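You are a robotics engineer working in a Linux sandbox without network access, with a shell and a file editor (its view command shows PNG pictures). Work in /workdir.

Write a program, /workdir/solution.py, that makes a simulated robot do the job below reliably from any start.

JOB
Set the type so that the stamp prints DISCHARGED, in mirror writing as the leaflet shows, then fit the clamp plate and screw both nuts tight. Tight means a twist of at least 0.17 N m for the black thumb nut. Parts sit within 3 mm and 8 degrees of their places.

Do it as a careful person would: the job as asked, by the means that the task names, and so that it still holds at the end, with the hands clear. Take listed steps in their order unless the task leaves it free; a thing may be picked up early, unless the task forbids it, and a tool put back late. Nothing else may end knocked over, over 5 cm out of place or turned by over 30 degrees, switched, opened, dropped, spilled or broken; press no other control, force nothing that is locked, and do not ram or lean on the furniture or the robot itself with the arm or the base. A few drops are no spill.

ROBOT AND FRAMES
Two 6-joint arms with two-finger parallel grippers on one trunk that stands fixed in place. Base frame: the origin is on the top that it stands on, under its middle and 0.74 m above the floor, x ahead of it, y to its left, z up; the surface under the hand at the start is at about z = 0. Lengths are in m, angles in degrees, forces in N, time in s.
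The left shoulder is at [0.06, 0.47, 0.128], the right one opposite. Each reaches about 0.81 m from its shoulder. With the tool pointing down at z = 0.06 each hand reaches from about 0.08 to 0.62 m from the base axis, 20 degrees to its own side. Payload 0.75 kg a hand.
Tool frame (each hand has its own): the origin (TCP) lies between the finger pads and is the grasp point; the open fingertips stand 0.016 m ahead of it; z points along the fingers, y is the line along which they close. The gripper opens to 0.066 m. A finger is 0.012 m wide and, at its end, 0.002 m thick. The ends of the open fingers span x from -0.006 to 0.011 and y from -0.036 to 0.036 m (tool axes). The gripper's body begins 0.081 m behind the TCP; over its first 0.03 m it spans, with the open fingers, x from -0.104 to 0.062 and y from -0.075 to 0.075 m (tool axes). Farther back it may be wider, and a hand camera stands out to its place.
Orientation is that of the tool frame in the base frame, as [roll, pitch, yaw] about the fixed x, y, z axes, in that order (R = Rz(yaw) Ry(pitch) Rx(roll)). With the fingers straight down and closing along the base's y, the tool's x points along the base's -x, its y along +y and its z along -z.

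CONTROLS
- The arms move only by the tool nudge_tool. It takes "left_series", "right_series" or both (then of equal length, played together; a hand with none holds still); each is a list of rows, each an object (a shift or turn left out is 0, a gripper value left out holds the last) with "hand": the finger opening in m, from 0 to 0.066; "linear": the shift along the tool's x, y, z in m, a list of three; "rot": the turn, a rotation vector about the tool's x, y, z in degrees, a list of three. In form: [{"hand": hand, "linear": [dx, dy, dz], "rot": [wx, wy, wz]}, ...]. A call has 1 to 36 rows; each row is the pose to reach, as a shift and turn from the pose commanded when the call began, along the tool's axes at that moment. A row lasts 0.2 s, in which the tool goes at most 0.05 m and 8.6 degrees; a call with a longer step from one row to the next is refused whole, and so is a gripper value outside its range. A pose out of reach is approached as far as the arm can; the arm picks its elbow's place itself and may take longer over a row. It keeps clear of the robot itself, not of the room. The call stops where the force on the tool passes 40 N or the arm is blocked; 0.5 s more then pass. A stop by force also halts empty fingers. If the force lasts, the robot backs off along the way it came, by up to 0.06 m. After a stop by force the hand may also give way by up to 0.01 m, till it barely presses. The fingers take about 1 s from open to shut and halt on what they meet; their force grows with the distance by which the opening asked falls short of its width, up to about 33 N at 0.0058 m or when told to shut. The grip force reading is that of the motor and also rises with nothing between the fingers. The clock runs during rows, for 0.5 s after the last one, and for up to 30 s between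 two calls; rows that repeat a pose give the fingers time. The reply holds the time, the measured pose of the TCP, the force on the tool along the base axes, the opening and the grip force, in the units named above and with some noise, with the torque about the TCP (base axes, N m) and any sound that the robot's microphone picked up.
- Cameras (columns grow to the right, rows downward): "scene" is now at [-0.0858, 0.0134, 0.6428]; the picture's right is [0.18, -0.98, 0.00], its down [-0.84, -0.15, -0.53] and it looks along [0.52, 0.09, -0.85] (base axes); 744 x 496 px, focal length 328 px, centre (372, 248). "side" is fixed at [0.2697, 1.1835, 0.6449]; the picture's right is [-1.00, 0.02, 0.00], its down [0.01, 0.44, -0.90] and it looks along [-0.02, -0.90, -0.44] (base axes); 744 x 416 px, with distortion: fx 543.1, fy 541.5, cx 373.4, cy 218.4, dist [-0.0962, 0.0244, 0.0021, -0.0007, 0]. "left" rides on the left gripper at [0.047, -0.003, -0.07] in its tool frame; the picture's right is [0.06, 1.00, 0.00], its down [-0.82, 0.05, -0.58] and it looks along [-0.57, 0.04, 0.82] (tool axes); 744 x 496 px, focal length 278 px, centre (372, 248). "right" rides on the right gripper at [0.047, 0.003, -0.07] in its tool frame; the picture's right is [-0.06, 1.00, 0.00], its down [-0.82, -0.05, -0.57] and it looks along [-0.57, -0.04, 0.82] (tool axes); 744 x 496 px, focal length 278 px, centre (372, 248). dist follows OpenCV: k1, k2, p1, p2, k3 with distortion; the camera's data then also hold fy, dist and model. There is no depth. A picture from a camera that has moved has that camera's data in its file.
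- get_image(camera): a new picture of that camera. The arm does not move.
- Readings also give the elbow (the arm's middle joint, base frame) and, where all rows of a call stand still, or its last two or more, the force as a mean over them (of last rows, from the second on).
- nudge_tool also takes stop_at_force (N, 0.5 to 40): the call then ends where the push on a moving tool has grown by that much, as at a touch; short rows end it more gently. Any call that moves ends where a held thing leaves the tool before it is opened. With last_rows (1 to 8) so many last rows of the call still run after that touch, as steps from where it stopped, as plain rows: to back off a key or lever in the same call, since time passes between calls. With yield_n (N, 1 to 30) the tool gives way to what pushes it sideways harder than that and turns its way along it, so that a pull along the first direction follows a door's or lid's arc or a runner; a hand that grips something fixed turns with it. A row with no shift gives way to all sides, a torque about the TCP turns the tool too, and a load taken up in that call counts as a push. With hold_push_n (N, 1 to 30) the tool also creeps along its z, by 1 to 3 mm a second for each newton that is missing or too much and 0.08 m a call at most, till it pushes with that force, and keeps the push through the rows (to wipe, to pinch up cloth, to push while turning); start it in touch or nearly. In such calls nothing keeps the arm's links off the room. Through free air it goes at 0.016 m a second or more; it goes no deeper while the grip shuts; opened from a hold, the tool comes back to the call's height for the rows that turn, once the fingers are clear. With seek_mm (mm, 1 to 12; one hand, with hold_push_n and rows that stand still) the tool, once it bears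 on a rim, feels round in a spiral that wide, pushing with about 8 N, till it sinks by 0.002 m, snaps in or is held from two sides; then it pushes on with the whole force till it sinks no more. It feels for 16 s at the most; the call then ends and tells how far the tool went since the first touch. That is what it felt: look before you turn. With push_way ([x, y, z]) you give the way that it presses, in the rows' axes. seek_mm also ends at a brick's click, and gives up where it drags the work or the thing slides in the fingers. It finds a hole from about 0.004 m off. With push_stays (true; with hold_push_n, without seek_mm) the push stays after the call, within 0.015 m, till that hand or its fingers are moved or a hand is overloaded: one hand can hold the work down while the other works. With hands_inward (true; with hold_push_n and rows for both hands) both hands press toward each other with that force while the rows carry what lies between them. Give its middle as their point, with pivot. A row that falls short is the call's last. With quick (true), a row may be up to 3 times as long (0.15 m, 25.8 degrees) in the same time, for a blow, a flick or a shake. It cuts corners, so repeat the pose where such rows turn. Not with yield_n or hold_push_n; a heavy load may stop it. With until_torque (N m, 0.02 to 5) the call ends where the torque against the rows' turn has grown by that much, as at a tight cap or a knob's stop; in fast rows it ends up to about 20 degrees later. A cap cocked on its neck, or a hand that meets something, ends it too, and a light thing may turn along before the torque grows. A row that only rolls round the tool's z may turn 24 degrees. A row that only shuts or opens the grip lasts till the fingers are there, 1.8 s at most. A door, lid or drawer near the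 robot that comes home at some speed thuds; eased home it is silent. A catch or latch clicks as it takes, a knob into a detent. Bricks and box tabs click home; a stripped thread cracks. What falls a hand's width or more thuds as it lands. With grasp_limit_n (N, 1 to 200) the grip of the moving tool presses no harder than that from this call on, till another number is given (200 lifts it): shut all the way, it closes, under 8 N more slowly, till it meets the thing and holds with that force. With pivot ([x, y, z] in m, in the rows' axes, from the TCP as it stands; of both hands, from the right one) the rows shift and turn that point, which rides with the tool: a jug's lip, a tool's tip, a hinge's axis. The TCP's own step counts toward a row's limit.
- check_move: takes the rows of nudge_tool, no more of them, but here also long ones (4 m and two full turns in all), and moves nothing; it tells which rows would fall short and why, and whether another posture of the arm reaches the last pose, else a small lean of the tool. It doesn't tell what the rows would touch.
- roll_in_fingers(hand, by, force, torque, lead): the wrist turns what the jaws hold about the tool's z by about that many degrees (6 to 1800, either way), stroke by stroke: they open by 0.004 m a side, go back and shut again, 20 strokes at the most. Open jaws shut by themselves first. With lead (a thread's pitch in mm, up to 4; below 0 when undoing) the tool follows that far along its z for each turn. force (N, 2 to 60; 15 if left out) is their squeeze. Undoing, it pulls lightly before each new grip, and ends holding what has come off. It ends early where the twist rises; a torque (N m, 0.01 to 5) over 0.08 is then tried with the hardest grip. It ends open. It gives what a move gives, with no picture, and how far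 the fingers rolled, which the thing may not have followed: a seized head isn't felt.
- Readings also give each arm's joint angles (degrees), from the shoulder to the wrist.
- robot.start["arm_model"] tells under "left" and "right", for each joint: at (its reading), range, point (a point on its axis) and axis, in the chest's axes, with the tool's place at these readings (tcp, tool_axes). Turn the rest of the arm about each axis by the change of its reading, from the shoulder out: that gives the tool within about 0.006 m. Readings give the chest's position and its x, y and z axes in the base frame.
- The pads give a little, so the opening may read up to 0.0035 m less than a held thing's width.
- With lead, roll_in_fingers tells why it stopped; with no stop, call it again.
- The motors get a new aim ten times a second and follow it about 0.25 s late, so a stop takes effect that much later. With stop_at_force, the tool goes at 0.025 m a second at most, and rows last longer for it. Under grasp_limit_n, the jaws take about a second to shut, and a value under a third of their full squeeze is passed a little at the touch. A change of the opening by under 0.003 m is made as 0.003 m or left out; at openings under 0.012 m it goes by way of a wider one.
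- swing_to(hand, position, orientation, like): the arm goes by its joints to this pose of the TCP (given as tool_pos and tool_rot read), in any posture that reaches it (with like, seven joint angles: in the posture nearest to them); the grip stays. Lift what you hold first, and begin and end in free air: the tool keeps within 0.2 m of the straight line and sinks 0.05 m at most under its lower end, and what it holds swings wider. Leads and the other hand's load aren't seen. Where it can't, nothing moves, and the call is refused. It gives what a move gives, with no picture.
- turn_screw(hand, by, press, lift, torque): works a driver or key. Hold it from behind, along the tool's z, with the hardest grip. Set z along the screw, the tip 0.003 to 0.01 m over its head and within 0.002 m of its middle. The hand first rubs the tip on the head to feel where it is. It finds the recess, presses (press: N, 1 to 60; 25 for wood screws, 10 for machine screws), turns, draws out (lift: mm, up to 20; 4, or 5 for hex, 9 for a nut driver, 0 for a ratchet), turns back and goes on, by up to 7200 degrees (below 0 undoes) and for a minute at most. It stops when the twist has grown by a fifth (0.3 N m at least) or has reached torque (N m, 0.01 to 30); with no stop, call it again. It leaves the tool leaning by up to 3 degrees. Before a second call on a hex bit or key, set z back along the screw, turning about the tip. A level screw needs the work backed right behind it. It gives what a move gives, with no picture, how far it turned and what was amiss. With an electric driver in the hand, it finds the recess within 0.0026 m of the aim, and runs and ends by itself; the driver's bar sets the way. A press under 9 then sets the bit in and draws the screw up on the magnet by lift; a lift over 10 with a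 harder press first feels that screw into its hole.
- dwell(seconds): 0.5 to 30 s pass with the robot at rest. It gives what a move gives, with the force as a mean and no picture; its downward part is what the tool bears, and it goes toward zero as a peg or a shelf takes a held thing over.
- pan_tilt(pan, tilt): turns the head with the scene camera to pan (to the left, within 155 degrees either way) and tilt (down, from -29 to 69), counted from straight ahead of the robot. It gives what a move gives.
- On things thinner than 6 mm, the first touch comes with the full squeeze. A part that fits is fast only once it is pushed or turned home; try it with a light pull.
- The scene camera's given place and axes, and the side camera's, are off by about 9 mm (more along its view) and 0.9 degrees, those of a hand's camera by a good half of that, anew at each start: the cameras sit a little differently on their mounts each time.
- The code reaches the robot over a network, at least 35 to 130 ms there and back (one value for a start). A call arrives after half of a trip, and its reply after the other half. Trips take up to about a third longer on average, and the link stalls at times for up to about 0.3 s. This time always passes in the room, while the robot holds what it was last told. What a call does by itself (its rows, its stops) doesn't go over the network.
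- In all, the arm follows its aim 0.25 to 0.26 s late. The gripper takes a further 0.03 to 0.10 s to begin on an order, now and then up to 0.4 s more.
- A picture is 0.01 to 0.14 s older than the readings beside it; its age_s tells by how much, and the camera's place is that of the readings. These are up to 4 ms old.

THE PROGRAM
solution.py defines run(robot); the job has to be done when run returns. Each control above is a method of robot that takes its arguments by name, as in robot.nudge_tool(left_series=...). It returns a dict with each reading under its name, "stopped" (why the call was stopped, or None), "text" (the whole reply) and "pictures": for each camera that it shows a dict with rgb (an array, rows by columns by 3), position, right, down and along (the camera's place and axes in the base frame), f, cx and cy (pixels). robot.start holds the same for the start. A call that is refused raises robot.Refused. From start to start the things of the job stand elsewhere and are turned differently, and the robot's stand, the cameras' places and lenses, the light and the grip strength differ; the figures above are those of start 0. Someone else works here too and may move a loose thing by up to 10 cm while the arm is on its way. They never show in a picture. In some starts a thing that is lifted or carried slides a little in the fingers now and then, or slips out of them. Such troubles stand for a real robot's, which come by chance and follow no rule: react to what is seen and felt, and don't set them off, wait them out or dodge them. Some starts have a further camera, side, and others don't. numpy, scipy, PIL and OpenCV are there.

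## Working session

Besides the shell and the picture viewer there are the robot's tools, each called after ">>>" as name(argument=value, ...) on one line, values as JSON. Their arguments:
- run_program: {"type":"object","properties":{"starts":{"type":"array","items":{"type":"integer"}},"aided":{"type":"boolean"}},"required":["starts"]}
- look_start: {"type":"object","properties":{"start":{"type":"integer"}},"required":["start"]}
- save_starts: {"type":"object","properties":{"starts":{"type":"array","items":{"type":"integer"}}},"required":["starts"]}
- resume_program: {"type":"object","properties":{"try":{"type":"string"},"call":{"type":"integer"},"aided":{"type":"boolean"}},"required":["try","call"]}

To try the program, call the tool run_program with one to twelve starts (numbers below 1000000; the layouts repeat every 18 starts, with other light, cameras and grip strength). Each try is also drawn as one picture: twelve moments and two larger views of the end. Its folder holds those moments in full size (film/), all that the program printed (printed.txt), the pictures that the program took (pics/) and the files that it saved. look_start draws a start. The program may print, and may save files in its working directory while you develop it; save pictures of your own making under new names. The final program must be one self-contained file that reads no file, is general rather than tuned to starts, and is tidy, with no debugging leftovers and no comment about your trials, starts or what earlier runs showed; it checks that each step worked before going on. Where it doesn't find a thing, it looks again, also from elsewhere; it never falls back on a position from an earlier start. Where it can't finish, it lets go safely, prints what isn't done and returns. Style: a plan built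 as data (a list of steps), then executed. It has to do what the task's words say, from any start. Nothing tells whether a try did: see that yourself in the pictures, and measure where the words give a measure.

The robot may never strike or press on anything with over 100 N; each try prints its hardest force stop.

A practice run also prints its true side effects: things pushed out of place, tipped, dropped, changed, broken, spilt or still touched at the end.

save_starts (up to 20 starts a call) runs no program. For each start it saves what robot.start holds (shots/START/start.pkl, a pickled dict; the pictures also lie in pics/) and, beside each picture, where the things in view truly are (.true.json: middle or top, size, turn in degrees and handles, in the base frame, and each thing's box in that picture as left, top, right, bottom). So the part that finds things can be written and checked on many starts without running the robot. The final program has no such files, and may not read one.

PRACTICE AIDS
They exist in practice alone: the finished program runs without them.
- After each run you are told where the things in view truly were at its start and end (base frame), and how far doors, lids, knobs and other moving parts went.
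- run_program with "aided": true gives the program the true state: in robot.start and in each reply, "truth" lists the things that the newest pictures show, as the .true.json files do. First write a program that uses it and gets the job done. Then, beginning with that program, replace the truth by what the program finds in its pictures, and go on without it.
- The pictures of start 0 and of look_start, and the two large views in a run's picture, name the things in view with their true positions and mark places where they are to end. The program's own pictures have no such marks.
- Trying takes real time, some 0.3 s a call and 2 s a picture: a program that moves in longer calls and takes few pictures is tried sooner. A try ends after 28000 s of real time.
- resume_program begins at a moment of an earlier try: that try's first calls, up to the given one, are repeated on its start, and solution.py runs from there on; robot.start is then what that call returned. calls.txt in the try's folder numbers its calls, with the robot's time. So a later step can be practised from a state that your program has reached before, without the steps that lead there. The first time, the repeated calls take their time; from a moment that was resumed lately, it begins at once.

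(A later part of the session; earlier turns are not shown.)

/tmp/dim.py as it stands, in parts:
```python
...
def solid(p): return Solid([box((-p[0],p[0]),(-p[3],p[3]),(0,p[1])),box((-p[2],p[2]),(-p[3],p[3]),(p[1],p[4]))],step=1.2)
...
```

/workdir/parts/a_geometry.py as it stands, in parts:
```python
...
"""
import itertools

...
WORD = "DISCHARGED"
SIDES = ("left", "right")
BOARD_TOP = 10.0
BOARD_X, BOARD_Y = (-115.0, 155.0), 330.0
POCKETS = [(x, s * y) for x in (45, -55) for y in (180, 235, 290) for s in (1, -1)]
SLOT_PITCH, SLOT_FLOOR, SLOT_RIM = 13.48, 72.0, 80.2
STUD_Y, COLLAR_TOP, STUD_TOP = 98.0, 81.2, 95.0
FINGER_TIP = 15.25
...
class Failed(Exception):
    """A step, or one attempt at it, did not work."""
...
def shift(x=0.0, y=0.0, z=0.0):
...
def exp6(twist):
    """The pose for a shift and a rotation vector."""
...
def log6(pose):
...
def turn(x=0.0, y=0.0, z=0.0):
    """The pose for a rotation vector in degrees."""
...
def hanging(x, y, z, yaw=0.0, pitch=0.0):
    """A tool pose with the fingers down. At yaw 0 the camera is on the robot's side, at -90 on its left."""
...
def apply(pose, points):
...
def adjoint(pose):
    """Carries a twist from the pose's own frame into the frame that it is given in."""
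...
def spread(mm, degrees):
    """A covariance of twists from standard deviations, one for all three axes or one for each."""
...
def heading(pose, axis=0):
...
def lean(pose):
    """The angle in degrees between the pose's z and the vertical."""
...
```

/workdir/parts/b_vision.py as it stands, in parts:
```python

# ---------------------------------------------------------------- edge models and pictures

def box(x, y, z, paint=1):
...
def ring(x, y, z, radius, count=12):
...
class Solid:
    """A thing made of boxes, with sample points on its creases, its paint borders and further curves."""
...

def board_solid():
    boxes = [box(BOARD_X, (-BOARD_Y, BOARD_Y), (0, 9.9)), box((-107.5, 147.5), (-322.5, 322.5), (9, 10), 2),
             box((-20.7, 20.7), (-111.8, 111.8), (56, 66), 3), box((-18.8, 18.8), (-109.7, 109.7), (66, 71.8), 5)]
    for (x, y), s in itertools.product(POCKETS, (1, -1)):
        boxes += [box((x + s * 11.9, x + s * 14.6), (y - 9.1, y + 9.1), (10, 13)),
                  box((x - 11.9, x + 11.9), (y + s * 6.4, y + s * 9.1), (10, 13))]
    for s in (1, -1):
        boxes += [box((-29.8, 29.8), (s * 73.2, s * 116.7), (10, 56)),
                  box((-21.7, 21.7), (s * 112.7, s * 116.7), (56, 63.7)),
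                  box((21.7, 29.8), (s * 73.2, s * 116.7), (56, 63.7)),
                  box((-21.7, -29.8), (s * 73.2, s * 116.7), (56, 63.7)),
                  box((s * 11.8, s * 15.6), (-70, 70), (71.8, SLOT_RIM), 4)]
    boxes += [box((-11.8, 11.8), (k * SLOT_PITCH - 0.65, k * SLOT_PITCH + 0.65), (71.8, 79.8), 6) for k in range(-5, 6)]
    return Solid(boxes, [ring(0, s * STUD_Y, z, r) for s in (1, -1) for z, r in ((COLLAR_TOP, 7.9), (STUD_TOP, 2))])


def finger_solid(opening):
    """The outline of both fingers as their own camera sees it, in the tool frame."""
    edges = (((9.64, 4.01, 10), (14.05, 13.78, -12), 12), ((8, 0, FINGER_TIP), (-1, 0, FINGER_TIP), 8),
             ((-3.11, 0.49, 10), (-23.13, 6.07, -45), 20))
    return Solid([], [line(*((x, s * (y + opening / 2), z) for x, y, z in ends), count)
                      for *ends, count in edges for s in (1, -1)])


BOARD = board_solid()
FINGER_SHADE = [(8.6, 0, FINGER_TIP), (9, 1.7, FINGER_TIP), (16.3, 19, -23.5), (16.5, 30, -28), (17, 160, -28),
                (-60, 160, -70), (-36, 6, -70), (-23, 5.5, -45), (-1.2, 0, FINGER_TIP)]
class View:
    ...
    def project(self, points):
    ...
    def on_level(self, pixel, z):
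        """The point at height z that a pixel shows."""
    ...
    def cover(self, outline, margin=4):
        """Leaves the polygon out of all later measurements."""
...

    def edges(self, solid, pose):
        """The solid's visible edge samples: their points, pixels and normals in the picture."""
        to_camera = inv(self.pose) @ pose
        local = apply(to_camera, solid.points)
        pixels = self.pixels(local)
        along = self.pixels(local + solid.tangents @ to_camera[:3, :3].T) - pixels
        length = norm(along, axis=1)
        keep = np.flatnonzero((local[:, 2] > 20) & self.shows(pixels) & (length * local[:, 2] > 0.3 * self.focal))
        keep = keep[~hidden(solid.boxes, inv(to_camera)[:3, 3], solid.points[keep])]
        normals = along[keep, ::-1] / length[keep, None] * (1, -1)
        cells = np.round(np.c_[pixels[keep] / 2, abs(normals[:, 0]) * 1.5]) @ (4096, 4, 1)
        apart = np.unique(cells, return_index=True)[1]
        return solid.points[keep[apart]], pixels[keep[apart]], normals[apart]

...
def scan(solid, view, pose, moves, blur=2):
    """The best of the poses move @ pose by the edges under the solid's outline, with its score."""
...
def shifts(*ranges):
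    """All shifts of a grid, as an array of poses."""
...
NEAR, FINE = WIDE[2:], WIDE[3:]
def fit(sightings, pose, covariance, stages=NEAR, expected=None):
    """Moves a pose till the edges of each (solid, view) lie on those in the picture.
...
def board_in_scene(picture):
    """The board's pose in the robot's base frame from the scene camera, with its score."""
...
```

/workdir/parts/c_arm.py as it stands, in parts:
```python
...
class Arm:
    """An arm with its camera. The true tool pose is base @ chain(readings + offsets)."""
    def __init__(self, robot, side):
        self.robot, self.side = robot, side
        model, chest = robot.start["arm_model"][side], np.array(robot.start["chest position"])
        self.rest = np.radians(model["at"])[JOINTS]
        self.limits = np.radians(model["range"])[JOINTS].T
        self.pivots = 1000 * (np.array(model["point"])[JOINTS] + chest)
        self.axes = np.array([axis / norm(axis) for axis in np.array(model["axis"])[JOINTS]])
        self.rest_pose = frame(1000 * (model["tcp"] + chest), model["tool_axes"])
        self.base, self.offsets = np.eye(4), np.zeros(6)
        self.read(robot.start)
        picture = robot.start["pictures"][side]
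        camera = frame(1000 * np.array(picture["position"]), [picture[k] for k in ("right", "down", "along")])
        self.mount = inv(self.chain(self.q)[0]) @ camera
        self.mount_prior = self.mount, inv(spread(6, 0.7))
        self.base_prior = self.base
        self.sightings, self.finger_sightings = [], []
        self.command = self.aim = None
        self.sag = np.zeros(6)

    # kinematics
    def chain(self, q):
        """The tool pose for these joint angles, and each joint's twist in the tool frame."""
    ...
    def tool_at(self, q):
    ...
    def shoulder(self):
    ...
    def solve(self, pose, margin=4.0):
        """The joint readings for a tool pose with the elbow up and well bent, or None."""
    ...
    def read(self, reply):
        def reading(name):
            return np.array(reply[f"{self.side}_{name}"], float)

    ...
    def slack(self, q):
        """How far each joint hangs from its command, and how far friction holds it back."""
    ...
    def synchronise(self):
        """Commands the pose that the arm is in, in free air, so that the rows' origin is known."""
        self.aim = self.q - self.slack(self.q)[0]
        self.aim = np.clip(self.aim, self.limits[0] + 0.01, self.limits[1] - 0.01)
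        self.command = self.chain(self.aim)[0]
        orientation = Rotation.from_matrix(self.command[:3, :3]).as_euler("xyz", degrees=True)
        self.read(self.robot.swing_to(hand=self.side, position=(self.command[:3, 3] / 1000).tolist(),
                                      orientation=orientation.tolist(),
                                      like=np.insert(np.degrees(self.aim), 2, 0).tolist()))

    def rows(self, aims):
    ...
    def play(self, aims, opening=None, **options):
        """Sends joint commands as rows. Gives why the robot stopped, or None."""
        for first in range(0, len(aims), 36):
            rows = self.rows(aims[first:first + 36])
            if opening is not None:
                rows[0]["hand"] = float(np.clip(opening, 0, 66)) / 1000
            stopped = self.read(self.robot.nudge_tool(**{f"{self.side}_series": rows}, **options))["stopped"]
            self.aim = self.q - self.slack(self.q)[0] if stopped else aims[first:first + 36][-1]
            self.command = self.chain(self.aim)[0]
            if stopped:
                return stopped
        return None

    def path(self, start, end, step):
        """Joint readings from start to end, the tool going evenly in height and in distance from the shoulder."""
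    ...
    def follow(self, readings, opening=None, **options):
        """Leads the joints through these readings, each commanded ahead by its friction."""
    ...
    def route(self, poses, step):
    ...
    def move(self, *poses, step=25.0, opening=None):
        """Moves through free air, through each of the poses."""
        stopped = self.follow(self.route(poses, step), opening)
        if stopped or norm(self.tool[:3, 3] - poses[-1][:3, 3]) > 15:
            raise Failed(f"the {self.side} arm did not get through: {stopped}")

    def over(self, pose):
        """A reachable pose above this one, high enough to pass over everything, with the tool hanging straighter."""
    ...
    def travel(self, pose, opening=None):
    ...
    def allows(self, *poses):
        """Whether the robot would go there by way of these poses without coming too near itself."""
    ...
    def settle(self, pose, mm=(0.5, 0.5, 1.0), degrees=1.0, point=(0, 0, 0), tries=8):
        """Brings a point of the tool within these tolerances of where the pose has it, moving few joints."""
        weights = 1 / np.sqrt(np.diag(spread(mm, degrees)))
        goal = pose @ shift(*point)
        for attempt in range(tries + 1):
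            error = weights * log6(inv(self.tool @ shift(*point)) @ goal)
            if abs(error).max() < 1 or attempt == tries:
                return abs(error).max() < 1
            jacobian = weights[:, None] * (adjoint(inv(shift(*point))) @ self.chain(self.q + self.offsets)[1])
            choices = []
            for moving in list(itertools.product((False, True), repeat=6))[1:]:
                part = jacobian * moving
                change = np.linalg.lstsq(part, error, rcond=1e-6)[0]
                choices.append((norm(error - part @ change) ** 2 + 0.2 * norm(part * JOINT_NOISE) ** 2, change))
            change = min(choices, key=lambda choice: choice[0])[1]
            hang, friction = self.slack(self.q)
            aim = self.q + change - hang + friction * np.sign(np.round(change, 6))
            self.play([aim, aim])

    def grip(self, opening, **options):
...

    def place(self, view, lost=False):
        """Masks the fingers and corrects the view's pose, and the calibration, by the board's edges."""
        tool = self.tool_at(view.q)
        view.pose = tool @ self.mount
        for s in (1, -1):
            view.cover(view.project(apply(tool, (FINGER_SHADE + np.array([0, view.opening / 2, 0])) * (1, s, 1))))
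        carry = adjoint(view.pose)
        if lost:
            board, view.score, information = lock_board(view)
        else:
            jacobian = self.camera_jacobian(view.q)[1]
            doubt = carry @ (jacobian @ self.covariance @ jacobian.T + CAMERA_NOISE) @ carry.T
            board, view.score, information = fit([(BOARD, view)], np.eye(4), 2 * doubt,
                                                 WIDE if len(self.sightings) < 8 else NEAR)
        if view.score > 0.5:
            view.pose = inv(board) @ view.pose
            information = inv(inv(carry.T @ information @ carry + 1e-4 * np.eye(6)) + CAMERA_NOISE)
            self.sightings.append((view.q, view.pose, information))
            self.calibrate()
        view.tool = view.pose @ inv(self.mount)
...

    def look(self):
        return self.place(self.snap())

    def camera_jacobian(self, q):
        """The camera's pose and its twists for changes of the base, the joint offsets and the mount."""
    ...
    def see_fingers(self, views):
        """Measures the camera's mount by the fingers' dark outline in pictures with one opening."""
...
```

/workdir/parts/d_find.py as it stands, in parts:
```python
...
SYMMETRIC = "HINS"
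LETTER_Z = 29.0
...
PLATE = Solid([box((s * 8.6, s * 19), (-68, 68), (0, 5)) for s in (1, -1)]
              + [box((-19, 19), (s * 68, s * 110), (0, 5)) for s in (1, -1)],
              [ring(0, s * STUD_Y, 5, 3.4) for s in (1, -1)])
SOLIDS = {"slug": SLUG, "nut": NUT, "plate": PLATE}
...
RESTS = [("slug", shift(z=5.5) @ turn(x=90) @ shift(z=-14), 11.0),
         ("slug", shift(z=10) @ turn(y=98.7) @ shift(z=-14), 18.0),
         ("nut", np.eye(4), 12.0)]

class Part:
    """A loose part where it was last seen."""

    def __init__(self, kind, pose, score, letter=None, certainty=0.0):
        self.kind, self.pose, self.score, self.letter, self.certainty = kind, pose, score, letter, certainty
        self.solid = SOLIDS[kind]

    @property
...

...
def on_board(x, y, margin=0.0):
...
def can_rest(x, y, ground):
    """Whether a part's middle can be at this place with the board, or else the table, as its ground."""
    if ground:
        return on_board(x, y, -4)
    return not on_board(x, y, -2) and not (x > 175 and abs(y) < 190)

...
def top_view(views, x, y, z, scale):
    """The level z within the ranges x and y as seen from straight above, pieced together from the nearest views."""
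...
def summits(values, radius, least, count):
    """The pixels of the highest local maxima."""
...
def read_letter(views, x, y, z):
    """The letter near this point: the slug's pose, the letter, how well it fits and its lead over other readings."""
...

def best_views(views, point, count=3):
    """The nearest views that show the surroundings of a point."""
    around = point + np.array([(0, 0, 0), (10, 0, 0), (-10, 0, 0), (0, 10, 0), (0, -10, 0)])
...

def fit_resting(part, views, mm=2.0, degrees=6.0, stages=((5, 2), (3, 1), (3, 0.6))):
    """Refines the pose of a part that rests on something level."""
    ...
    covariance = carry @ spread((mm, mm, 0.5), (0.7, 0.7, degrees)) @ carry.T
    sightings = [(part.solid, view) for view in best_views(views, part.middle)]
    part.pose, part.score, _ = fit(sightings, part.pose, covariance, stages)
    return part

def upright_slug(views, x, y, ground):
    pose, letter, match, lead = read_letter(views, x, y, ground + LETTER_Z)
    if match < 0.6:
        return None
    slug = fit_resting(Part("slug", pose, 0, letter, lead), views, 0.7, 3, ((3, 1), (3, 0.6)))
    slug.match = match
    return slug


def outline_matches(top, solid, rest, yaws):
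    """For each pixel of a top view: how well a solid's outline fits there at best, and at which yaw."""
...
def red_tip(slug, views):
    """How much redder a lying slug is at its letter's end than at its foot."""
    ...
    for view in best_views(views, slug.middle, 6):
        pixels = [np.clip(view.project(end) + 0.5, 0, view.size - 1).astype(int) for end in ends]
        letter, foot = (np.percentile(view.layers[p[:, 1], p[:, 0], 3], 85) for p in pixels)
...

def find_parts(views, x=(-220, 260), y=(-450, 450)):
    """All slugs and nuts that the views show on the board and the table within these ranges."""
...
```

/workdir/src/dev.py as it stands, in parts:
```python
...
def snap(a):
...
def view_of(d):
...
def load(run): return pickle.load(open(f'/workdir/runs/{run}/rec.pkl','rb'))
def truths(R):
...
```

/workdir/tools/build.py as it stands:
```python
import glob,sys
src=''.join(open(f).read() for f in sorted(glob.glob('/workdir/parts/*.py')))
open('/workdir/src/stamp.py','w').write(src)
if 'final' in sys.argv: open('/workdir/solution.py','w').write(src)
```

```bash
cd /workdir
python - <<'E'
s=open('/workdir/parts/d_find.py').read()
a=s.index("def upright_slug"); b=s.index("def outline_matches")
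s=s[:a]+'''def upright_slug(views, x, y, ground):
    pose, letter, match, lead = read_letter(views, x, y, ground + LETTER_Z)
    if match < 0.78:
        return None
    slug = fit_resting(Part("slug", pose, letter if lead > 0.035 else None), views, 0.7, 3, ((3, 1), (3, 0.6)))
    slug.score += match - 0.6
    return slug if slug.score > 0.55 else None


'''+s[b:]
a=s.index("def find_parts")
s=s[:a]+'''def resting_parts(views, ground, kind, rest, height):
    """The parts that rest on one ground in one way, found by their outline."""
    level, x, y = ground
    top = top_view(views, x, y, level + height, 1)
    flips = (0, 180) if kind == "slug" else (0,)
    matches, turned = outline_matches(top, SOLIDS[kind], rest, range(0, 360, 10) if kind == "slug" else [0])
    places = [(top.on_level(p, level + height)[:2], turned[p[1], p[0]]) for p in summits(matches, 6, 0.1, 400)]
    for (place, yaw), flip in itertools.product([p for p in places if can_rest(*p[0], level)][:25], flips):
        part = fit_resting(Part(kind, shift(*place, level) @ turn(z=yaw + flip) @ rest), views)
        if kind == "slug" and part.score > 0.3:
            red = red_tip(part, views)
            like_fixture = level > 20 or min(norm(place - pocket) for pocket in POCKETS) < 14
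            part.score += np.clip(red, -0.15, 0.1) - 0.25 * (like_fixture and red < 0.12)
        if part.score > (0.5 if kind == "slug" else 0.45):
            yield part


def find_parts(views, known=()):
    """All slugs and nuts that the views show, other than the known ones."""
    found = []
    for ground in GROUNDS:
        level, x, y = ground
        top = top_view(views, x, y, level + LETTER_Z, 1)
        strokes = cv2.morphologyEx(top.layers[..., 3], cv2.MORPH_TOPHAT, np.ones((6, 6)))
        places = [top.on_level(pixel, level + LETTER_Z)[:2]
                  for pixel in summits(cv2.GaussianBlur(strokes, (0, 0), 4.5), 7, 0.012, 60)]
        found += [upright_slug(views, *place, level) for place in places if can_rest(*place, level)]
        for rest in RESTS:
            found += resting_parts(views, ground, *rest)
    parts = list(known)
    for part in sorted(filter(None, found), key=lambda part: -part.score):
        if all(other.kind == "plate" or norm(part.middle - other.middle) > (11 if part.letter else 15) for other in parts):
            parts.append(part)
    return parts[len(known):]


def find_plate(views):
    """The clamp plate on its supports, on the board, on the table or on the holder, or None."""
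    searches = [(PLATE_HOME, 12, range(-6, 7, 3))]
    searches += [(shift(0, 0, z), 12, range(-6, 7, 3)) for z in (COLLAR_TOP, STUD_TOP, SLOT_FLOOR + 30)]
    searches += [(shift(x, y, z), 70, range(0, 180, 5)) for z in (BOARD_TOP, PLATE_HOME[2, 3], 2)
                 for x, y in itertools.product((-90, 40, 170), (0, -140, 140, -280, 280))]
    best = None
    for count, (centre, reach, yaws) in enumerate(searches):
        x, y, z = centre[:3, 3]
        top = top_view(views, (x - 190, x + 190), (y - 190, y + 190), z + 5, 1)
        moves = shifts(*[np.arange(-reach, reach + 1, 2)] * 2, 0)
        guess = max((scan(PLATE, top, centre @ turn(z=yaw), moves) for yaw in yaws), key=lambda guess: guess[0])[1]
        plate = fit_resting(Part("plate", guess), views, degrees=2, count=5)
        if brass_share(plate, top) > 0.5 and (best is None or plate.score > best.score):
            best = plate
        if best and best.score > 0.55 and count in (0, 3):
            break
    return best if best and best.score > 0.4 else None


def brass_share(plate, top):
    """How much of the plate's face is yellow in a top view."""
    face = apply(plate.pose, list(itertools.product((-14, 14), range(-104, 105, 8), (5,))))
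    pixels = np.clip(top.project(face) + 0.5, 0, top.size - 1).astype(int)
    red, green, blue = top.rgb[pixels[:, 1], pixels[:, 0]].T
    return np.mean((green - blue > 0.25 * red) & (green - blue > 0.8 * (red - green)))
'''
s=s.replace('''    def __init__(self, kind, pose, score, letter=None, certainty=0.0):
        self.kind, self.pose, self.score, self.letter, self.certainty = kind, pose, score, letter, certainty
        self.solid = SOLIDS[kind]
''','''    def __init__(self, kind, pose, letter=None):
        self.kind, self.pose, self.letter, self.solid = kind, pose, letter, SOLIDS[kind]
        self.score, self.fitted = 0.0, False

    def at(self, pose):
        return Part(self.kind, pose, self.letter)

    @property
    def corners(self):
        return apply(self.pose, [c for b in self.solid.boxes for c in itertools.product(b[0:6:3], b[1:6:3], b[2:6:3])])
''')
s=s.replace('''    """Whether a part's middle can be at this place with the board, or else the table, as its ground."""
    if ground:
        return on_board(x, y, -4)
    return not on_board(x, y, -2) and not (x > 175 and abs(y) < 190)''','''    """Whether a part's middle can be at this place with a ground of this height under it."""
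    if ground > 60:
        return abs(x) < 18 and (abs(y) < 78 if ground > SLOT_FLOOR else abs(y) < 112)
    if ground:
        return on_board(x, y, -4)
    return not on_board(x, y, -2) and not (x > 175 and abs(y) < 190)''')
s=s.replace('''

class Part:''','''PLATE_HOME = shift(110, 0, 18)
# The levels on which parts are looked for, each with its ranges in x and y.
GROUNDS = [(BOARD_TOP, (-145, 185), (-360, 360)), (0, (-240, 280), (-470, 470)), (23, (70, 150), (-130, 130)),
           (SLOT_FLOOR, (-40, 40), (-130, 130)), (SLOT_RIM, (-40, 40), (-100, 100))]


class Part:''')
s=s.replace("def fit_resting(part, views, mm=2.0, degrees=6.0, stages=((5, 2), (3, 1), (3, 0.6))):","def fit_resting(part, views, mm=2.0, degrees=6.0, stages=((5, 2), (3, 1), (3, 0.6)), count=3):").replace("for view in best_views(views, part.middle)]\n    part.pose","for view in best_views(views, part.middle, count)]\n    part.pose")
s=s.replace('''def best_views(views, point, count=3):
    """The nearest views that show the surroundings of a point."""''','''def best_views(views, point, count):
    """The nearest views that show the surroundings of a point."""
    if len(views) == 1:
        return views''')
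s=s.replace('''        pixels = [np.clip(view.project(end)''','''        pixels = [np.clip(view.project(end)''')
open('/workdir/parts/d_find.py','w').write(s)

s=open('/workdir/parts/b_vision.py').read()
s=s.replace('''    def edges(self, solid''','''    def without(self, parts):
        """This view with the parts left out."""
        view = copy.copy(self)
        view.free = self.free.copy()
        for part in parts:
            if (apply(inv(self.pose), part.corners)[:, 2] > 5).all():
                view.cover(cv2.convexHull(np.float32(self.project(part.corners)))[:, 0], 3)
        return view

    def edges(self, solid''')
a=s.index("def board_solid"); b=s.index("def finger_solid")
s=s[:a]+'''def holder_boxes():
    return ([box((-20.7, 20.7), (-111.8, 111.8), (56, 66), 3), box((-18.8, 18.8), (-109.7, 109.7), (66, 71.8), 5)]
            + [box((s * 11.8, s * 15.6), (-70, 70), (71.8, SLOT_RIM), 4) for s in (1, -1)]
            + [box((-11.8, 11.8), k * SLOT_PITCH + np.array([-0.65, 0.65]), (71.8, 79.8), 6) for k in range(-5, 6)])


def board_boxes():
    boxes = [box(BOARD_X, (-BOARD_Y, BOARD_Y), (0, 9.9)), box((-107.5, 147.5), (-322.5, 322.5), (9, BOARD_TOP), 2)]
    for (x, y), s in itertools.product(POCKETS, (1, -1)):
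        boxes += [box((x + s * 11.9, x + s * 14.6), (y - 9.1, y + 9.1), (10, 13)),
                  box((x - 11.9, x + 11.9), (y + s * 6.4, y + s * 9.1), (10, 13))]
    for s in (1, -1):
        boxes += [box((-29.8, 29.8), (s * 73.2, s * 116.7), (10, 56)),
                  box((-21.7, 21.7), (s * 112.7, s * 116.7), (56, 63.7)),
                  box((21.7, 29.8), (s * 73.2, s * 116.7), (56, 63.7)),
                  box((-21.7, -29.8), (s * 73.2, s * 116.7), (56, 63.7))]
    return boxes


'''+s[b:]
s=s.replace("BOARD = board_solid()\n",'''STUD_RINGS = [ring(0, s * STUD_Y, z, r) for s in (1, -1) for z, r in ((COLLAR_TOP, 7.9), (STUD_TOP, 2))]
HOLDER = Solid(holder_boxes(), STUD_RINGS, step=2)
BOARD = Solid(board_boxes() + holder_boxes(), STUD_RINGS)
''')
open('/workdir/parts/b_vision.py','w').write(s)
s=open('/workdir/parts/a_geometry.py').read().replace("import itertools","import copy\nimport itertools")
open('/workdir/parts/a_geometry.py','w').write(s)

s=open('/workdir/parts/c_arm.py').read()
s=s.replace("def place(self, view, lost=False):","def place(self, view, parts=(), lost=False):").replace("fit([(BOARD, view)], np.eye(4), 2 * doubt,","fit([(BOARD, view.without(parts))], np.eye(4), 2 * doubt,")
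s=s.replace('''    def look(self):
        return self.place(self.snap())

''','')
s=s.replace("        self.sag = np.zeros(6)\n","        self.sag, self.adrift = np.zeros(6), True\n")
s=s.replace('''        self.aim = self.q - self.slack(self.q)[0]
        self.aim = np.clip(self.aim, self.limits[0] + 0.01, self.limits[1] - 0.01)
        self.command = self.chain(self.aim)[0]
        orientation = Rotation.from_matrix(self.command[:3, :3]).as_euler("xyz", degrees=True)
        self.read(self.robot.swing_to(hand=self.side, position=(self.command[:3, 3] / 1000).tolist(),
                                      orientation=orientation.tolist(),
                                      like=np.insert(np.degrees(self.aim), 2, 0).tolist()))
''','''        self.lose_command()
        orientation = Rotation.from_matrix(self.command[:3, :3]).as_euler("xyz", degrees=True)
        try:
            self.read(self.robot.swing_to(hand=self.side, position=(self.command[:3, 3] / 1000).tolist(),
                                          orientation=orientation.tolist(),
                                          like=np.insert(np.degrees(self.aim), 2, 0).tolist()))
            self.adrift = False
        except self.robot.Refused:
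            pass

    def lose_command(self):
        """Guesses the commanded pose after a call in which the robot chose it."""
        self.aim = np.clip(self.q - self.slack(self.q)[0], self.limits[0] + 0.01, self.limits[1] - 0.01)
        self.command, self.adrift = self.chain(self.aim)[0], True
''')
s=s.replace('''            self.aim = self.q - self.slack(self.q)[0] if stopped else aims[first:first + 36][-1]
            self.command = self.chain(self.aim)[0]
            if stopped:
                return stopped
''','''            self.aim = aims[first:first + 36][-1]
            self.command = self.chain(self.aim)[0]
            if stopped or "hold_push_n" in options:
                self.lose_command()
                return stopped
''')
s=s.replace('''        stopped = self.follow(self.route(poses, step), opening)
        if stopped or norm(self.tool[:3, 3] - poses[-1][:3, 3]) > 15:
            raise Failed(f"the {self.side} arm did not get through: {stopped}")
''','''        before, readings = self.q, self.route(poses, step)
        stopped = self.follow(readings, opening)
        if stopped or norm(self.tool[:3, 3] - poses[-1][:3, 3]) > 20:
            self.lose_command()
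            raise Failed(f"the {self.side} arm did not get through: {stopped}")
        if self.adrift:
            self.synchronise()
        else:
            self.learn_sag(readings[-1], readings[-1] - before)

    def learn_sag(self, goal, change):
        """Follows the load by where the joints that bear it came to rest."""
        bearing = (abs(change) > 1e-3) * np.array([0, 1, 1, 0, 1, 0])
        self.sag = self.sag + 0.25 * bearing * np.clip(self.q - goal, -0.02, 0.02)

    def lower(self, pose, step=3.0, force=14):
        """Moves slowly to a pose at which something may be touched. Gives how far above it the tool is."""
        self.follow(self.route([pose], step), stop_at_force=force)
        return self.tool[2, 3] - pose[2, 3]
''')
s=s.replace('''            aim = self.q + change - hang + friction * np.sign(np.round(change, 6))
            self.play([aim, aim])
''','''            wanted = self.q + change
            if self.play([wanted - hang + friction * np.sign(np.round(change, 6))] * 2):
                raise Failed(f"the {self.side} arm was stopped")
            self.learn_sag(wanted, change)
''')
s=s.replace('''        def reading(name):''','''        def reading(name):''')
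open('/workdir/parts/c_arm.py','w').write(s)
E
cat > parts/e_grips.py <<'E'


# ---------------------------------------------------------------- room for the gripper, and ways to hold a part

def grid(x, y, z, step):
    return list(itertools.product(*(np.linspace(*r, int(np.ptp(r) / step) + 2 - (r[0] == r[1])) for r in (x, y, z))))


FINGER_POINTS = np.array([p for d in (0, 4, 8, 13, 19, 26, 34, 42) for p in
                          grid((-1.2 - 0.364 * d, 8.6 + 0.2 * d), (0, 1.7 + 0.444 * d), (FINGER_TIP - d,) * 2, 7)]
                         + grid((-22, 18), (10, 42), (-60, -30), 14))
BODY_POINTS = np.array(grid((-35, 35), (-75, 75), (-90, -62), 16) + grid((-104, -50), (-25, 25), (-130, -86), 20)
                       + grid((40, 55), (-11, 11), (-90, -74), 20) + grid((-35, 35), (-35, 35), (-235, -115), 36))
FIXTURES = np.array([box(BOARD_X, (-BOARD_Y, BOARD_Y), (-20, BOARD_TOP)), box((-999, 999), (-999, 999), (-50, 0)),
                     box((-21, 21), (-112, 112), (0, SLOT_FLOOR)), box((-16, 16), (-70, 70), (0, SLOT_RIM))]
                    + [box((x - 14.6, x + 14.6), (y - 9.1, y + 9.1), (0, 13)) for x, y in POCKETS]
                    + [b for s in (1, -1) for b in (box((-30, 30), (s * 73, s * 117), (0, 64)),
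                                                    box((-5, 5), (s * 93, s * 103), (0, STUD_TOP)),
                                                    box((83, 137), (s * 54, s * 66), (0, 18)),
                                                    box((106, 114), (s * 186, s * 194), (0, 18)))]
                    + [box((160 + 0.68 * z, 370), (-222, 222), (0, z + 20)) for z in range(0, 260, 20)])


def distances(points, boxes):
    """Each point's signed distance from the nearest box."""
    outside = np.maximum(boxes[:, :3] - points[:, None], points[:, None] - boxes[:, 3:6])
    return (norm(np.maximum(outside, 0), axis=2) + np.minimum(outside.max(2), 0)).min(1)


def clearance(tool, opening, parts):
    """The room that is left round the gripper beyond a margin that grows with the distance from its tips."""
    fingers = FINGER_POINTS + (0, opening / 2, 0)
    local = np.vstack([fingers, fingers * (1, -1, 1), BODY_POINTS])
    points = apply(tool, local)
    near = (FIXTURES[:, :3] < points.max(0) + 15).all(1) & (FIXTURES[:, 3:6] > points.min(0) - 15).all(1)
    near[1] = True
    room = distances(points, FIXTURES[near])
    for part in parts:
        if part.kind == "plate" or norm(part.middle - tool[:3, 3]) < 220:
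            boxes = part.solid.boxes + (0, 0, 0, 0, 0, 2.5 * (part.kind == "slug"), 0)
            room = np.minimum(room, distances(apply(inv(part.pose), points), boxes))
    return (room - 1 - 0.04 * (FINGER_TIP - local[:, 2])).min()


class Grip:
    """An arm's hold on a part: the part's pose in the tool frame, and the part's axis along which the jaws close."""

    def __init__(self, arm, part, tool, axis, width, play):
        self.arm, self.part, self.axis, self.width, self.opening = arm, part, axis, width, width + play
        self.held = inv(tool) @ part.pose

    def tool_for(self, pose):
        return pose @ inv(self.held)

    def close_on(self, pose):
        """Takes a part's pose in the tool frame and squares and centres it as the closing jaws do."""
        axis = pose[:3, self.axis] * np.sign(pose[1, self.axis])
        middle = self.part.at(pose).middle
        square = exp6(np.r_[0, 0, 0, np.cross(axis, (0, 1, 0)) * (self.part.kind != "nut")])
        self.held = shift(*middle * (1, 0, 1)) @ square @ shift(*-middle) @ pose


def holds(part, pitches):
    """Tool poses on a part, the plainest first, each with the closing axis, the width and the play of the jaws."""
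    ground = part.corners[:, 2].min()
    if part.kind == "plate":
        for flip in (0, 180):
            yield part.pose @ hanging(0, 0, FINGER_TIP - 3, flip - 90), 0, 38, 10
    elif part.kind == "nut":
        for play, yaw in itertools.product((10, 6), range(0, 360, 20)):
            yield hanging(*part.middle[:2], ground + 3.5 + FINGER_TIP, yaw), 0, 24, play
    else:
        for pitch, play, (axis, width), flip in itertools.product(pitches, (10, 6), enumerate((16, 11, 30)), (0, 180)):
            if abs(part.pose[2, axis]) > 0.4:
                continue
            for height in (24.25,) if part.upright else (15,) if axis == 2 else (19, 23):
                pinch = apply(part.pose, (0, 0, height))
                tool = hanging(*pinch, heading(part.pose, axis) - 90 + flip, pitch)
                tool = tool @ shift(-0.3 if part.upright and abs(pitch) < 25 else -3, 0, -9)
                lowest = apply(tool, [(-1.2, 0, FINGER_TIP), (8.6, 0, FINGER_TIP)])[:, 2].min()
                yield shift(z=max(0, ground + 2 - lowest)) @ tool, axis, width, play


def free_spots(parts, near):
    """Places on the board and the table with room to put a part, the nearest first."""
    spots = [(x, y, BOARD_TOP * on_board(x, y)) for x in range(-175, 240, 15) for y in range(-405, 406, 15)
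             if on_board(x, y, 20) or not on_board(x, y, -40)]
    above = np.array(spots) + (0, 0, 0.5)
    room = np.minimum(distances(above, FIXTURES[2:4]) - 25, distances(above, FIXTURES[4:]))
    for part in parts:
        room = np.minimum(room, distances(apply(inv(part.pose), above), part.solid.boxes) - 14)
    costs = norm(above[:, :2] - near[:2], axis=1) - 6 * np.minimum(room, 35) + 120 * (above[:, 2] < 5)
    return [spots[k] for k in np.argsort(costs) if room[k] > 19]
E
cat > parts/f_job.py <<'E'


# ---------------------------------------------------------------- the job

PLAIN_PITCHES = (0, -10, 10, -20, 20, -30, 30)
SETTING_PITCHES = (0, -10, -20)
RAISING_PITCHES = (33, -52, -46, 38, -56, 28)
NUT_TORQUE = 0.25


def slot_pose(index):
    return shift(0, (index - 4.5) * SLOT_PITCH, SLOT_FLOOR)


def same_letter(pose, letter):
    """The slug poses that print the same as this one."""
    return [pose, pose @ turn(z=180)] if letter in SYMMETRIC else [pose]


class Job:
    def __init__(self, robot):
        self.robot = robot
        self.arms = {side: Arm(robot, side) for side in SIDES}
        self.parking, self.away = {}, None
        self.parts, self.grip = [], None
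        self.holder = np.eye(4)
        self.surveys = 0

    # getting to know the arms and the table

    def clear_view(self):
        """Parks both arms beside the board and finds it with the scene camera."""
        for side, sign in zip(SIDES, (1, -1)):
            arm = self.arms[side]
            arm.synchronise()
            arm.move(arm.base @ hanging(300, 470 * sign, 280), opening=66)
            self.parking[side] = arm.q
        for pan, tilt in ((0, 58), (12, 50), (-12, 64)):
            self.robot.pan_tilt(pan=pan, tilt=tilt)
            board, score = board_in_scene(self.robot.get_image(camera="scene")["pictures"]["scene"])
            if score > 0.45:
                for arm in self.arms.values():
                    arm.base = arm.base_prior = inv(shift(*board[:2, 3]) @ turn(z=heading(board)))
                return
        raise Failed("the board is not to be seen")

    def calibrate(self, side):
        """Finds the arm's joint offsets and its camera's mount from pictures of the board and the fingers."""
        arm, sign, views = self.use(self.arms[side]), 1 if side == "left" else -1, []
        arm.sightings, arm.finger_sightings = [], []
        for x, y, z, yaw, pitch in ((20, 220, 200, 0, 0), (0, 120, 210, -45, 10), (0, 200, 220, -95, 0),
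                                    (-30, 180, 180, 40, -12), (40, 170, 190, -60, -10)):
            poses = [hanging(x, sign * (y + out), z, sign * yaw, pitch) for out in range(0, 200, 25)]
            pose = next((pose for pose in poses if arm.solve(pose) is not None), None)
            if pose is not None:
                arm.travel(pose, opening=66)
                views.append(arm.snap())
        if len(views) < 3 or not arm.see_fingers(views):
            raise Failed(f"the {side} camera does not show its fingers")
        for view in views:
            arm.place(view, lost=True)
        if len(arm.sightings) < 3:
            raise Failed(f"the {side} camera does not show the board")

    def use(self, arm):
        """Parks the other arm."""
        if self.away not in (None, arm):
            self.park()
        self.away = arm
        return arm

    def park(self):
        if self.away:
            self.away.travel(self.away.tool_at(self.parking[self.away.side]))
        self.away = None

    def look(self, arm):
        if self.grip:
            self.grip.part.pose = arm.tool @ self.grip.held
        return arm.place(arm.snap(), self.parts)

    def look_down(self, x, y, z, yaws):
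        """A picture whose clear upper part shows this place, taken by the nearer arm that reaches it."""
        for arm in sorted(self.arms.values(), key=lambda arm: norm(arm.shoulder[:2] - (x, y))):
            for out, yaw, pitch in itertools.product(range(0, 200, 20), yaws, (0, -15)):
                pose = hanging(x + out, y, z, yaw * np.sign(arm.shoulder[1]), pitch)
                if norm((pose[:3, 3] - arm.shoulder)[:2]) < 210:
                    continue
                if arm.solve(pose) is not None and clearance(pose, 66, self.parts) > 5:
                    self.use(arm).travel(pose, opening=66)
                    return [self.look(arm)]
                if out > 0 and norm((pose[:3, 3] - arm.shoulder)[:2]) > 300:
                    break
        return []

    def survey(self):
        """Looks over the whole board and the table round it, from other places each time."""
        x, y, yaw = ((10, 0, -90), (-45, 30, -75), (70, -25, -100))[self.surveys % 3]
        self.surveys += 1
        strips = [385, 315, 245, 175, 105, 35, -35, -105, -175, -245, -315, -385]
        if self.away is self.arms["right"]:
            strips.reverse()
        self.parts = [part for part in self.parts if part.fitted]
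        views = [view for strip in strips for view in self.look_down(x, strip + y, 150, (yaw, yaw + 25))]
        self.parts += find_parts(views, self.parts)
        if not any(part.kind == "plate" for part in self.parts):
            self.parts += filter(None, [find_plate(views)])

    # planning

    def others(self, part):
        return [other for other in self.parts if other is not part]

    def reaches(self, arm, tool):
        if norm((tool[:3, 3] - arm.shoulder)[:2]) < 110 or arm.solve(tool) is None:
            return False
        return arm.solve(shift(z=55) @ tool, 2) is not None and arm.over(tool) is not None

    def grips(self, part, others, pitches, least, suits=lambda grip: True):
        """The grips on a part that an arm reaches and that leave the least room asked for."""
        arms = sorted(self.arms.values(), key=lambda arm: abs(norm((arm.shoulder - part.middle)[:2]) - 300))
        for tool, *jaws in holds(part, pitches):
            grips = [grip for grip in (Grip(arm, part, tool, *jaws) for arm in arms) if suits(grip)]
            if grips and clearance(tool, grips[0].opening, others) > least:
                yield from (grip for grip in grips if self.reaches(grip.arm, tool))

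    def deliveries(self, part, others, targets, least=0.0):
        """The grips that take the part straight to one of the target poses, each with that pose."""
        def target_for(grip):
            for target in targets:
                tool = grip.tool_for(target)
                if part.kind == "slug" and (grip.axis != 0 or tool[1, 0] < 0.5):
                    continue
                if self.reaches(grip.arm, tool) and (part.kind != "nut" or abs(grip.arm.solve(tool)[5]) < 0.6):
                    return target
            return None

        if part.upright or part.kind != "slug":
            for grip in self.grips(part, others, SETTING_PITCHES, least, lambda grip: target_for(grip) is not None):
                yield grip, target_for(grip)

    def spot_for(self, grip, rest, others, useful, patience=400):
        """A pose, resting in this way, in which the grip can leave its part and from which the job goes on."""
        options = itertools.product(free_spots(others, grip.part.middle), range(0, 360, 30))
        for spot, yaw in itertools.islice(options, 12 * patience):
            pose = shift(*spot) @ turn(z=yaw) @ rest
            tool = grip.tool_for(pose)
            from_base = norm((tool[:3, 3] - grip.arm.shoulder)[:2]), norm(apply(inv(grip.arm.base), spot)[:2])
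            if not (230 < from_base[0] < 540 and from_base[1] > 170) or grip.arm.solve(tool, 10) is None:
                continue
            if clearance(tool, grip.opening, others) > 0.2 and self.reaches(grip.arm, tool) and useful(pose):
                return pose
        return None

    def detours(self, part, targets, least):
        """The grips that bring the part nearer to a direct delivery, each with the pose to leave it in."""
        others = self.others(part)

        def delivers(pose):
            return not targets or next(self.deliveries(part.at(pose), others, targets, 1.0), None) is not None

        def raisings(lying, room):
            def stands(grip):
                return 123 < lean(inv(grip.held)) < 141 or 115 < lean(inv(grip.held)) < 124 < 124 + inv(grip.held)[2, 0] * -1

            return self.grips(lying, others, RAISING_PITCHES, room,
                              lambda grip: grip.axis < 2 and clearance(grip.tool_for(shift(-500)), 26, []) > 0)

        if part.upright or part.kind != "slug":
            rest = np.eye(4) if part.upright else turn(x=180) @ shift(z=-2 * part.solid.boxes[0, 5] / 2)
            choices = [(self.grips(part, others, PLAIN_PITCHES, least), rest, delivers)]
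        else:
            rest = RESTS[0][1] if abs(part.pose[2, 1]) > 0.7 else RESTS[1][1]
            if rest[2, :2] @ part.pose[2, :2] < 0:
                rest = rest @ turn(z=180)
            choices = [(raisings(part, least), np.eye(4), lambda pose: True),
                       (self.grips(part, others, PLAIN_PITCHES, least), rest,
                        lambda pose: next(raisings(part.at(pose), 0.5), None) is not None)]
        for grips, rest, useful in choices:
            for grip in itertools.islice(grips, 6):
                pose = self.spot_for(grip, rest, others, useful)
                if pose is not None:
                    yield grip, pose

    def first_allowed(self, plans):
        for grip, pose in itertools.islice(plans, 8):
            tool = grip.tool_for(grip.part.pose)
            if self.use(grip.arm).allows(shift(z=55) @ tool, tool):
                return grip, pose
        return None

    def fetch(self, part, targets):
        """Gets the part into a grip that can bring it to one of the targets, moving it first if need be."""
        for _ in range(4):
            for least in (0.3, -1.5, -4.0):
                plan = targets and self.first_allowed(self.deliveries(part, self.others(part), targets, least))
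                if plan:
                    self.take(plan[0])
                    return plan[1]
                plan = self.first_allowed(self.detours(part, targets, least))
                if plan:
                    self.take(plan[0])
                    self.put_down(plan[1])
                    break
            else:
                break
            if not targets and part.upright:
                return None
        raise Failed(f"there is no way to take a {part.kind}")

    # handling

    def see_resting(self, part, views):
        """Checks that the part is where it was, and measures it again."""
        seen = fit_resting(part.at(part.pose), views, stages=((8, 3), (5, 2), (3, 1), (3, 0.6)))
        if seen.score < 0.28 or norm(seen.middle - part.middle) > 6:
            raise Failed(f"a {part.kind} is not where it was")
        part.pose, part.score = seen.pose, seen.score

    def take(self, grip):
        arm, part, views = self.use(grip.arm), grip.part, []
        for height in (55, 22):
            go = arm.move if views else arm.travel
            go(shift(z=height) @ grip.tool_for(part.pose), opening=grip.opening)
            views.append(self.look_past(arm, part))
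            self.see_resting(part, views)
        tool = grip.tool_for(part.pose)
        arm.settle(shift(z=22) @ tool, mm=(0.8, 1.0, 2.0), degrees=1.5, tries=4)
        if arm.lower(tool, step=4) > 5:
            raise Failed(f"the fingers do not get down round a {part.kind}")
        if not arm.adrift:
            arm.settle(tool, mm=(1.0, 1.5, 1.3), degrees=2.0, tries=2)
        closed_at = arm.tool
        if not -3.5 < arm.grip(0) - grip.width < 1.5:
            raise Failed(f"the jaws did not close on a {part.kind}")
        grip.close_on(inv(closed_at) @ part.pose)
        self.grip = grip
        arm.move(shift(z=35) @ tool, step=8)

    def look_past(self, arm, part):
        return self.look(arm)

    def see_held(self):
        """Measures how the part sits in the fingers. Gives the view."""
        grip = self.grip
        if abs(grip.arm.opening - grip.width) > 4:
            raise Failed(f"a {grip.part.kind} has slipped out of the fingers")
        view = self.look(grip.arm)
        pinch = view.tool @ shift(z=9)
        expected = view.tool @ grip.held
        carry = adjoint(inv(expected) @ pinch)
        sighting = [(grip.part.solid, view)]
        pose, score, _ = fit(sighting, expected, carry @ spread((0.8, 0.15, 0.8), (0.3, 1.5, 0.3)) @ carry.T, FINE)
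        slides = pinch @ shifts(np.arange(-8, 8.1, 0.5), 0, np.arange(-5, 12.1, 0.5)) @ inv(pinch)
        guesses = [scan(grip.part.solid, view, pinch @ turn(y=tip) @ inv(pinch) @ expected, slides, 1.3)
                   for tip in range(-24, 25, 3)]
        for _, guess in sorted(guesses, key=lambda guess: -guess[0])[:3]:
            slid, better, _ = fit(sighting, guess, carry @ spread((2, 0.15, 2), (0.3, 4, 0.3)) @ carry.T, FINE)
            if better > score + 0.12:
                pose, score = slid, better - 0.12
        grip.held, grip.part.pose, grip.part.score = inv(view.tool) @ pose, pose, score
        return view

    def let_go(self):
        """Opens the jaws and lifts them clear."""
        grip, arm = self.grip, self.grip.arm
        grip.part.pose = arm.tool @ grip.held
        arm.grip(grip.opening)
        self.grip = None
        arm.move(shift(z=45) @ arm.tool, step=8)
        arm.sag = np.zeros(6)

    def put_down(self, pose):
        """Leaves the held part in this pose, and looks at it there."""
        grip, arm, part = self.grip, self.grip.arm, self.grip.part
        arm.travel(shift(z=35) @ grip.tool_for(pose))
        self.see_held()
        if not self.reaches(arm, grip.tool_for(pose)) or clearance(grip.tool_for(pose), grip.opening, self.others(part)) < -4:
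            raise Failed(f"a {part.kind} has turned in the fingers")
        arm.move(shift(z=8) @ grip.tool_for(pose), step=8)
        arm.lower(shift(z=-1) @ grip.tool_for(pose), step=2, force=10)
        self.let_go()
        part.pose = shift(*(part.middle - part.at(pose).middle) * (1, 1, 0)) @ pose
        views = [self.look(arm)]
        if part.kind == "slug" and part.upright and not part.letter:
            for yaw in (-90, 0):
                views += self.look_down(*part.middle[:2], 105, (yaw, yaw + 45))
            seen = upright_slug(views, *part.middle[:2], pose[2, 3])
            if not (seen and seen.letter):
                raise Failed("a slug's letter cannot be read")
            part.pose, part.letter = seen.pose, seen.letter
        else:
            self.see_resting(part, views)

    def see_holder(self, view):
        """The holder's pose as this view shows it: it has a little play in its cradle."""
        holder, score, _ = fit([(HOLDER, view.without(self.parts))], self.holder,
                               spread((0.5, 0.5, 0.2), (0.1, 0.1, 0.2)), FINE)
        return holder if score > 0.4 else self.holder

    def aim_at(self, target):
        """The tool pose that has the held part at a pose on the holder, by one picture of both."""
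        view = self.see_held()
        return self.grip.arm.tool @ inv(view.tool) @ self.see_holder(view) @ target @ inv(self.grip.held)

    def insert(self, target, stages, mm, degrees):
        """Lowers the held part to its target by these heights, the first just over where it can catch."""
        grip, arm = self.grip, self.grip.arm
        arm.travel(shift(z=stages[0] + 22) @ grip.tool_for(target))
        arm.move(shift(z=stages[0] + 1.5) @ self.aim_at(target), step=5)
        for x, y in ((0, 0), (0, 0), (0, 0.6), (0, -0.6), (0.6, 0), (-0.6, 0), (0, 1.2), (0, -1.2)):
            goal = shift(x, y) @ self.aim_at(target)
            arm.settle(shift(z=stages[0]) @ goal, mm, degrees, point=grip.held[:3, 3])
            if all(arm.lower(shift(z=height - 1) @ goal, step=2) < 2.6 for height in stages[1:]):
                return
            arm.move(shift(z=stages[0] + 1) @ goal, step=3)
        raise Failed(f"a {grip.part.kind} does not go into its place")

    # the steps

    def loose(self, kind):
        return [part for part in self.parts if part.kind == kind and not part.fitted]

    def set_letter(self, index):
        letter, slot = WORD[index], slot_pose(index)
        for part in self.loose("slug"):
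            if part.middle[2] > 60 or (not part.letter and not any(p.letter == letter for p in self.loose("slug"))):
                self.fetch(part, [])
        slugs = [part for part in self.loose("slug") if part.letter == letter]
        if not slugs:
            raise Failed(f"no slug with {letter} is to be seen")
        slug = slugs[0]
        target = self.fetch(slug, same_letter(slot, letter))
        self.insert(target, (11, 6, 0), (0.35, 0.45, 1.2), 1.0)
        self.let_go()
        seen = fit_resting(slug.at(target), [self.look(self.away)], 0.7, 2)
        if seen.score < 0.25 or norm(seen.middle - slug.at(target).middle) > 2.5:
            raise Failed(f"the {letter} does not sit in its slot")
        slug.pose, slug.fitted = target, True

    def recover(self):
        """Puts down what is still held, lifts the hand clear and looks over everything again."""
        arm = self.away
        if arm is None:
            return
        if self.grip and abs(arm.opening - self.grip.width) < 4:
            part = self.grip.part
            arm.move(shift(z=max(0, 120 - arm.tool[2, 3])) @ arm.tool, step=10)
            for rest in [np.eye(4)] + [rest @ turn(z=flip) for kind, rest, _ in RESTS if kind == part.kind for flip in (0, 180)]:
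                pose = self.spot_for(self.grip, rest, self.others(part), lambda pose: True, 60)
                if pose is not None:
                    self.put_down(pose)
                    break
        self.grip = None
        arm.grip(arm.opening + 10)
        arm.move(shift(z=45 * (arm.tool[2, 3] < 130)) @ arm.tool, step=10)
E
cat > parts/g_run.py <<'E'


def plan():
    """The job as a list of (what it does, method, arguments)."""
    return [("find the board", Job.clear_view, ()),
            *[(f"calibrate the {side} arm", Job.calibrate, (side,)) for side in SIDES],
            ("find the parts", Job.survey, ()),
            *[(f"set letter {index + 1}, {letter}", Job.set_letter, (index,)) for index, letter in enumerate(WORD)],
            ("take the hands clear", Job.park, ())]


def execute(job, steps, attempts=6):
    for number, (name, step, arguments) in enumerate(steps):
        for attempt in range(attempts):
            try:
                if attempt:
                    job.recover()
                    if job.surveys:
                        job.survey()
                step(job, *arguments)
                break
            except (Failed, job.robot.Refused) as trouble:
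                print(f"{name}: {trouble}")
        else:
            print("Not done:", "; ".join(name for name, _, _ in steps[number:]))
            return False
    return True


def run(robot):
    execute(Job(robot), plan())
E
python - <<'E'
s=open('/workdir/parts/f_job.py').read()
a=s.index("            def stands(grip):"); b=s.index("            return self.grips(lying")
s=s[:a]+s[b:]
s=s.replace("self.look_past(arm, part)","self.look(arm)").replace('''    def look_past(self, arm, part):
        return self.look(arm)

''','')
open('/workdir/parts/f_job.py','w').write(s)
E
python tools/build.py
cat > /tmp/ev.py <<'E'
import sys; sys.path[:0]=['tools','src']
from dev import *; from stamp import *; from plot import grid
for run in sys.argv[1:]:
    R=load(run); V=[view_of(d) for d in R['views']]; t=time.time(); F=find_parts(V); t1=time.time(); P=find_plate(V); TR=truths(R); out=[]
    for n,p,yaw,tilt in TR:
        near=[f for f in F if norm((f.middle-p))<3 and (tilt or n=='nut' or f.letter==n)]
        if len(near)!=1: out.append(('miss',n,tilt))
    for f in F:
        if all(norm(f.middle-t[1])>=3 for t in TR): out.append(('false',f.kind,f.letter,round(f.score,2),f.middle.round()))
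    print(run,len(F),round(t1-t,1),round(time.time()-t1,1),out,np.sort([f.score for f in F])[:4],P and (log6(P.pose),P.score))
E
export OMP_NUM_THREADS=1; python /tmp/ev.py 012_start1 012_start8 012_start13 012_start4 > /tmp/o1 & python /tmp/ev.py 012_start10 012_start11 012_start16 > /tmp/o2; wait; cat /tmp/o1 /tmp/o2
```

```text
012_start1 14 13.4 0.2 [] [0.61 0.61 0.7  0.72] (array([110.23,  -0.32,  17.74,   0.01,  -0.02,   0.  ]), np.float64(0.6190023372299949))
012_start8 18 14.0 0.2 [('false', 'slug', None, np.float64(0.53), array([ 3., -8., 90.])), ('false', 'slug', None, np.float64(0.53), array([ 44., 181.,  15.])), ('false', 'slug', None, np.float64(0.53), array([ 3., 22., 86.])), ('false', 'slug', None, np.float64(0.5), array([ 4., 39., 86.]))] [0.5  0.53 0.53 0.53] (array([110.44,   0.48,  17.67,  -0.  ,  -0.02,  -0.  ]), np.float64(0.652877823452095))
012_start13 14 13.9 0.3 [] [0.55 0.58 0.68 0.77] (array([110.36,  -0.43,  17.72,   0.01,  -0.02,   0.  ]), np.float64(0.653399154712782))
012_start4 11 10.1 0.2 [('miss', 'D', 0), ('miss', 'S', 99), ('miss', 'A', 0), ('miss', 'nut', 0), ('miss', 'N', 0), ('false', 'slug', 'D', np.float64(0.67), array([ 107., -294.,   24.])), ('false', 'slug', 'A', np.float64(0.6), array([  81., -237.,   24.]))] [0.58 0.6  0.65 0.66] (array([110.17,   0.02,  17.66,   0.  ,  -0.01,  -0.  ]), np.float64(0.6206110765630866))
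012_start10 15 13.9 0.3 [('false', 'slug', 'D', np.float64(0.63), array([ 159., -298.,   14.]))] [0.61 0.63 0.63 0.69] (array([110.4 ,  -0.06,  17.72,  -0.  ,  -0.02,  -0.  ]), np.float64(0.6771777038453473))
012_start11 14 14.1 0.2 [] [0.64 0.65 0.75 0.76] (array([110.39,   0.38,  17.68,  -0.  ,  -0.02,  -0.  ]), np.float64(0.6954723959691916))
012_start16 15 13.2 0.2 [('false', 'slug', None, np.float64(0.51), array([ 3., 10., 86.]))] [0.51 0.64 0.69 0.79] (array([110.44,  -0.44,  17.7 ,   0.  ,  -0.02,   0.  ]), np.float64(0.6681952782046966))
```

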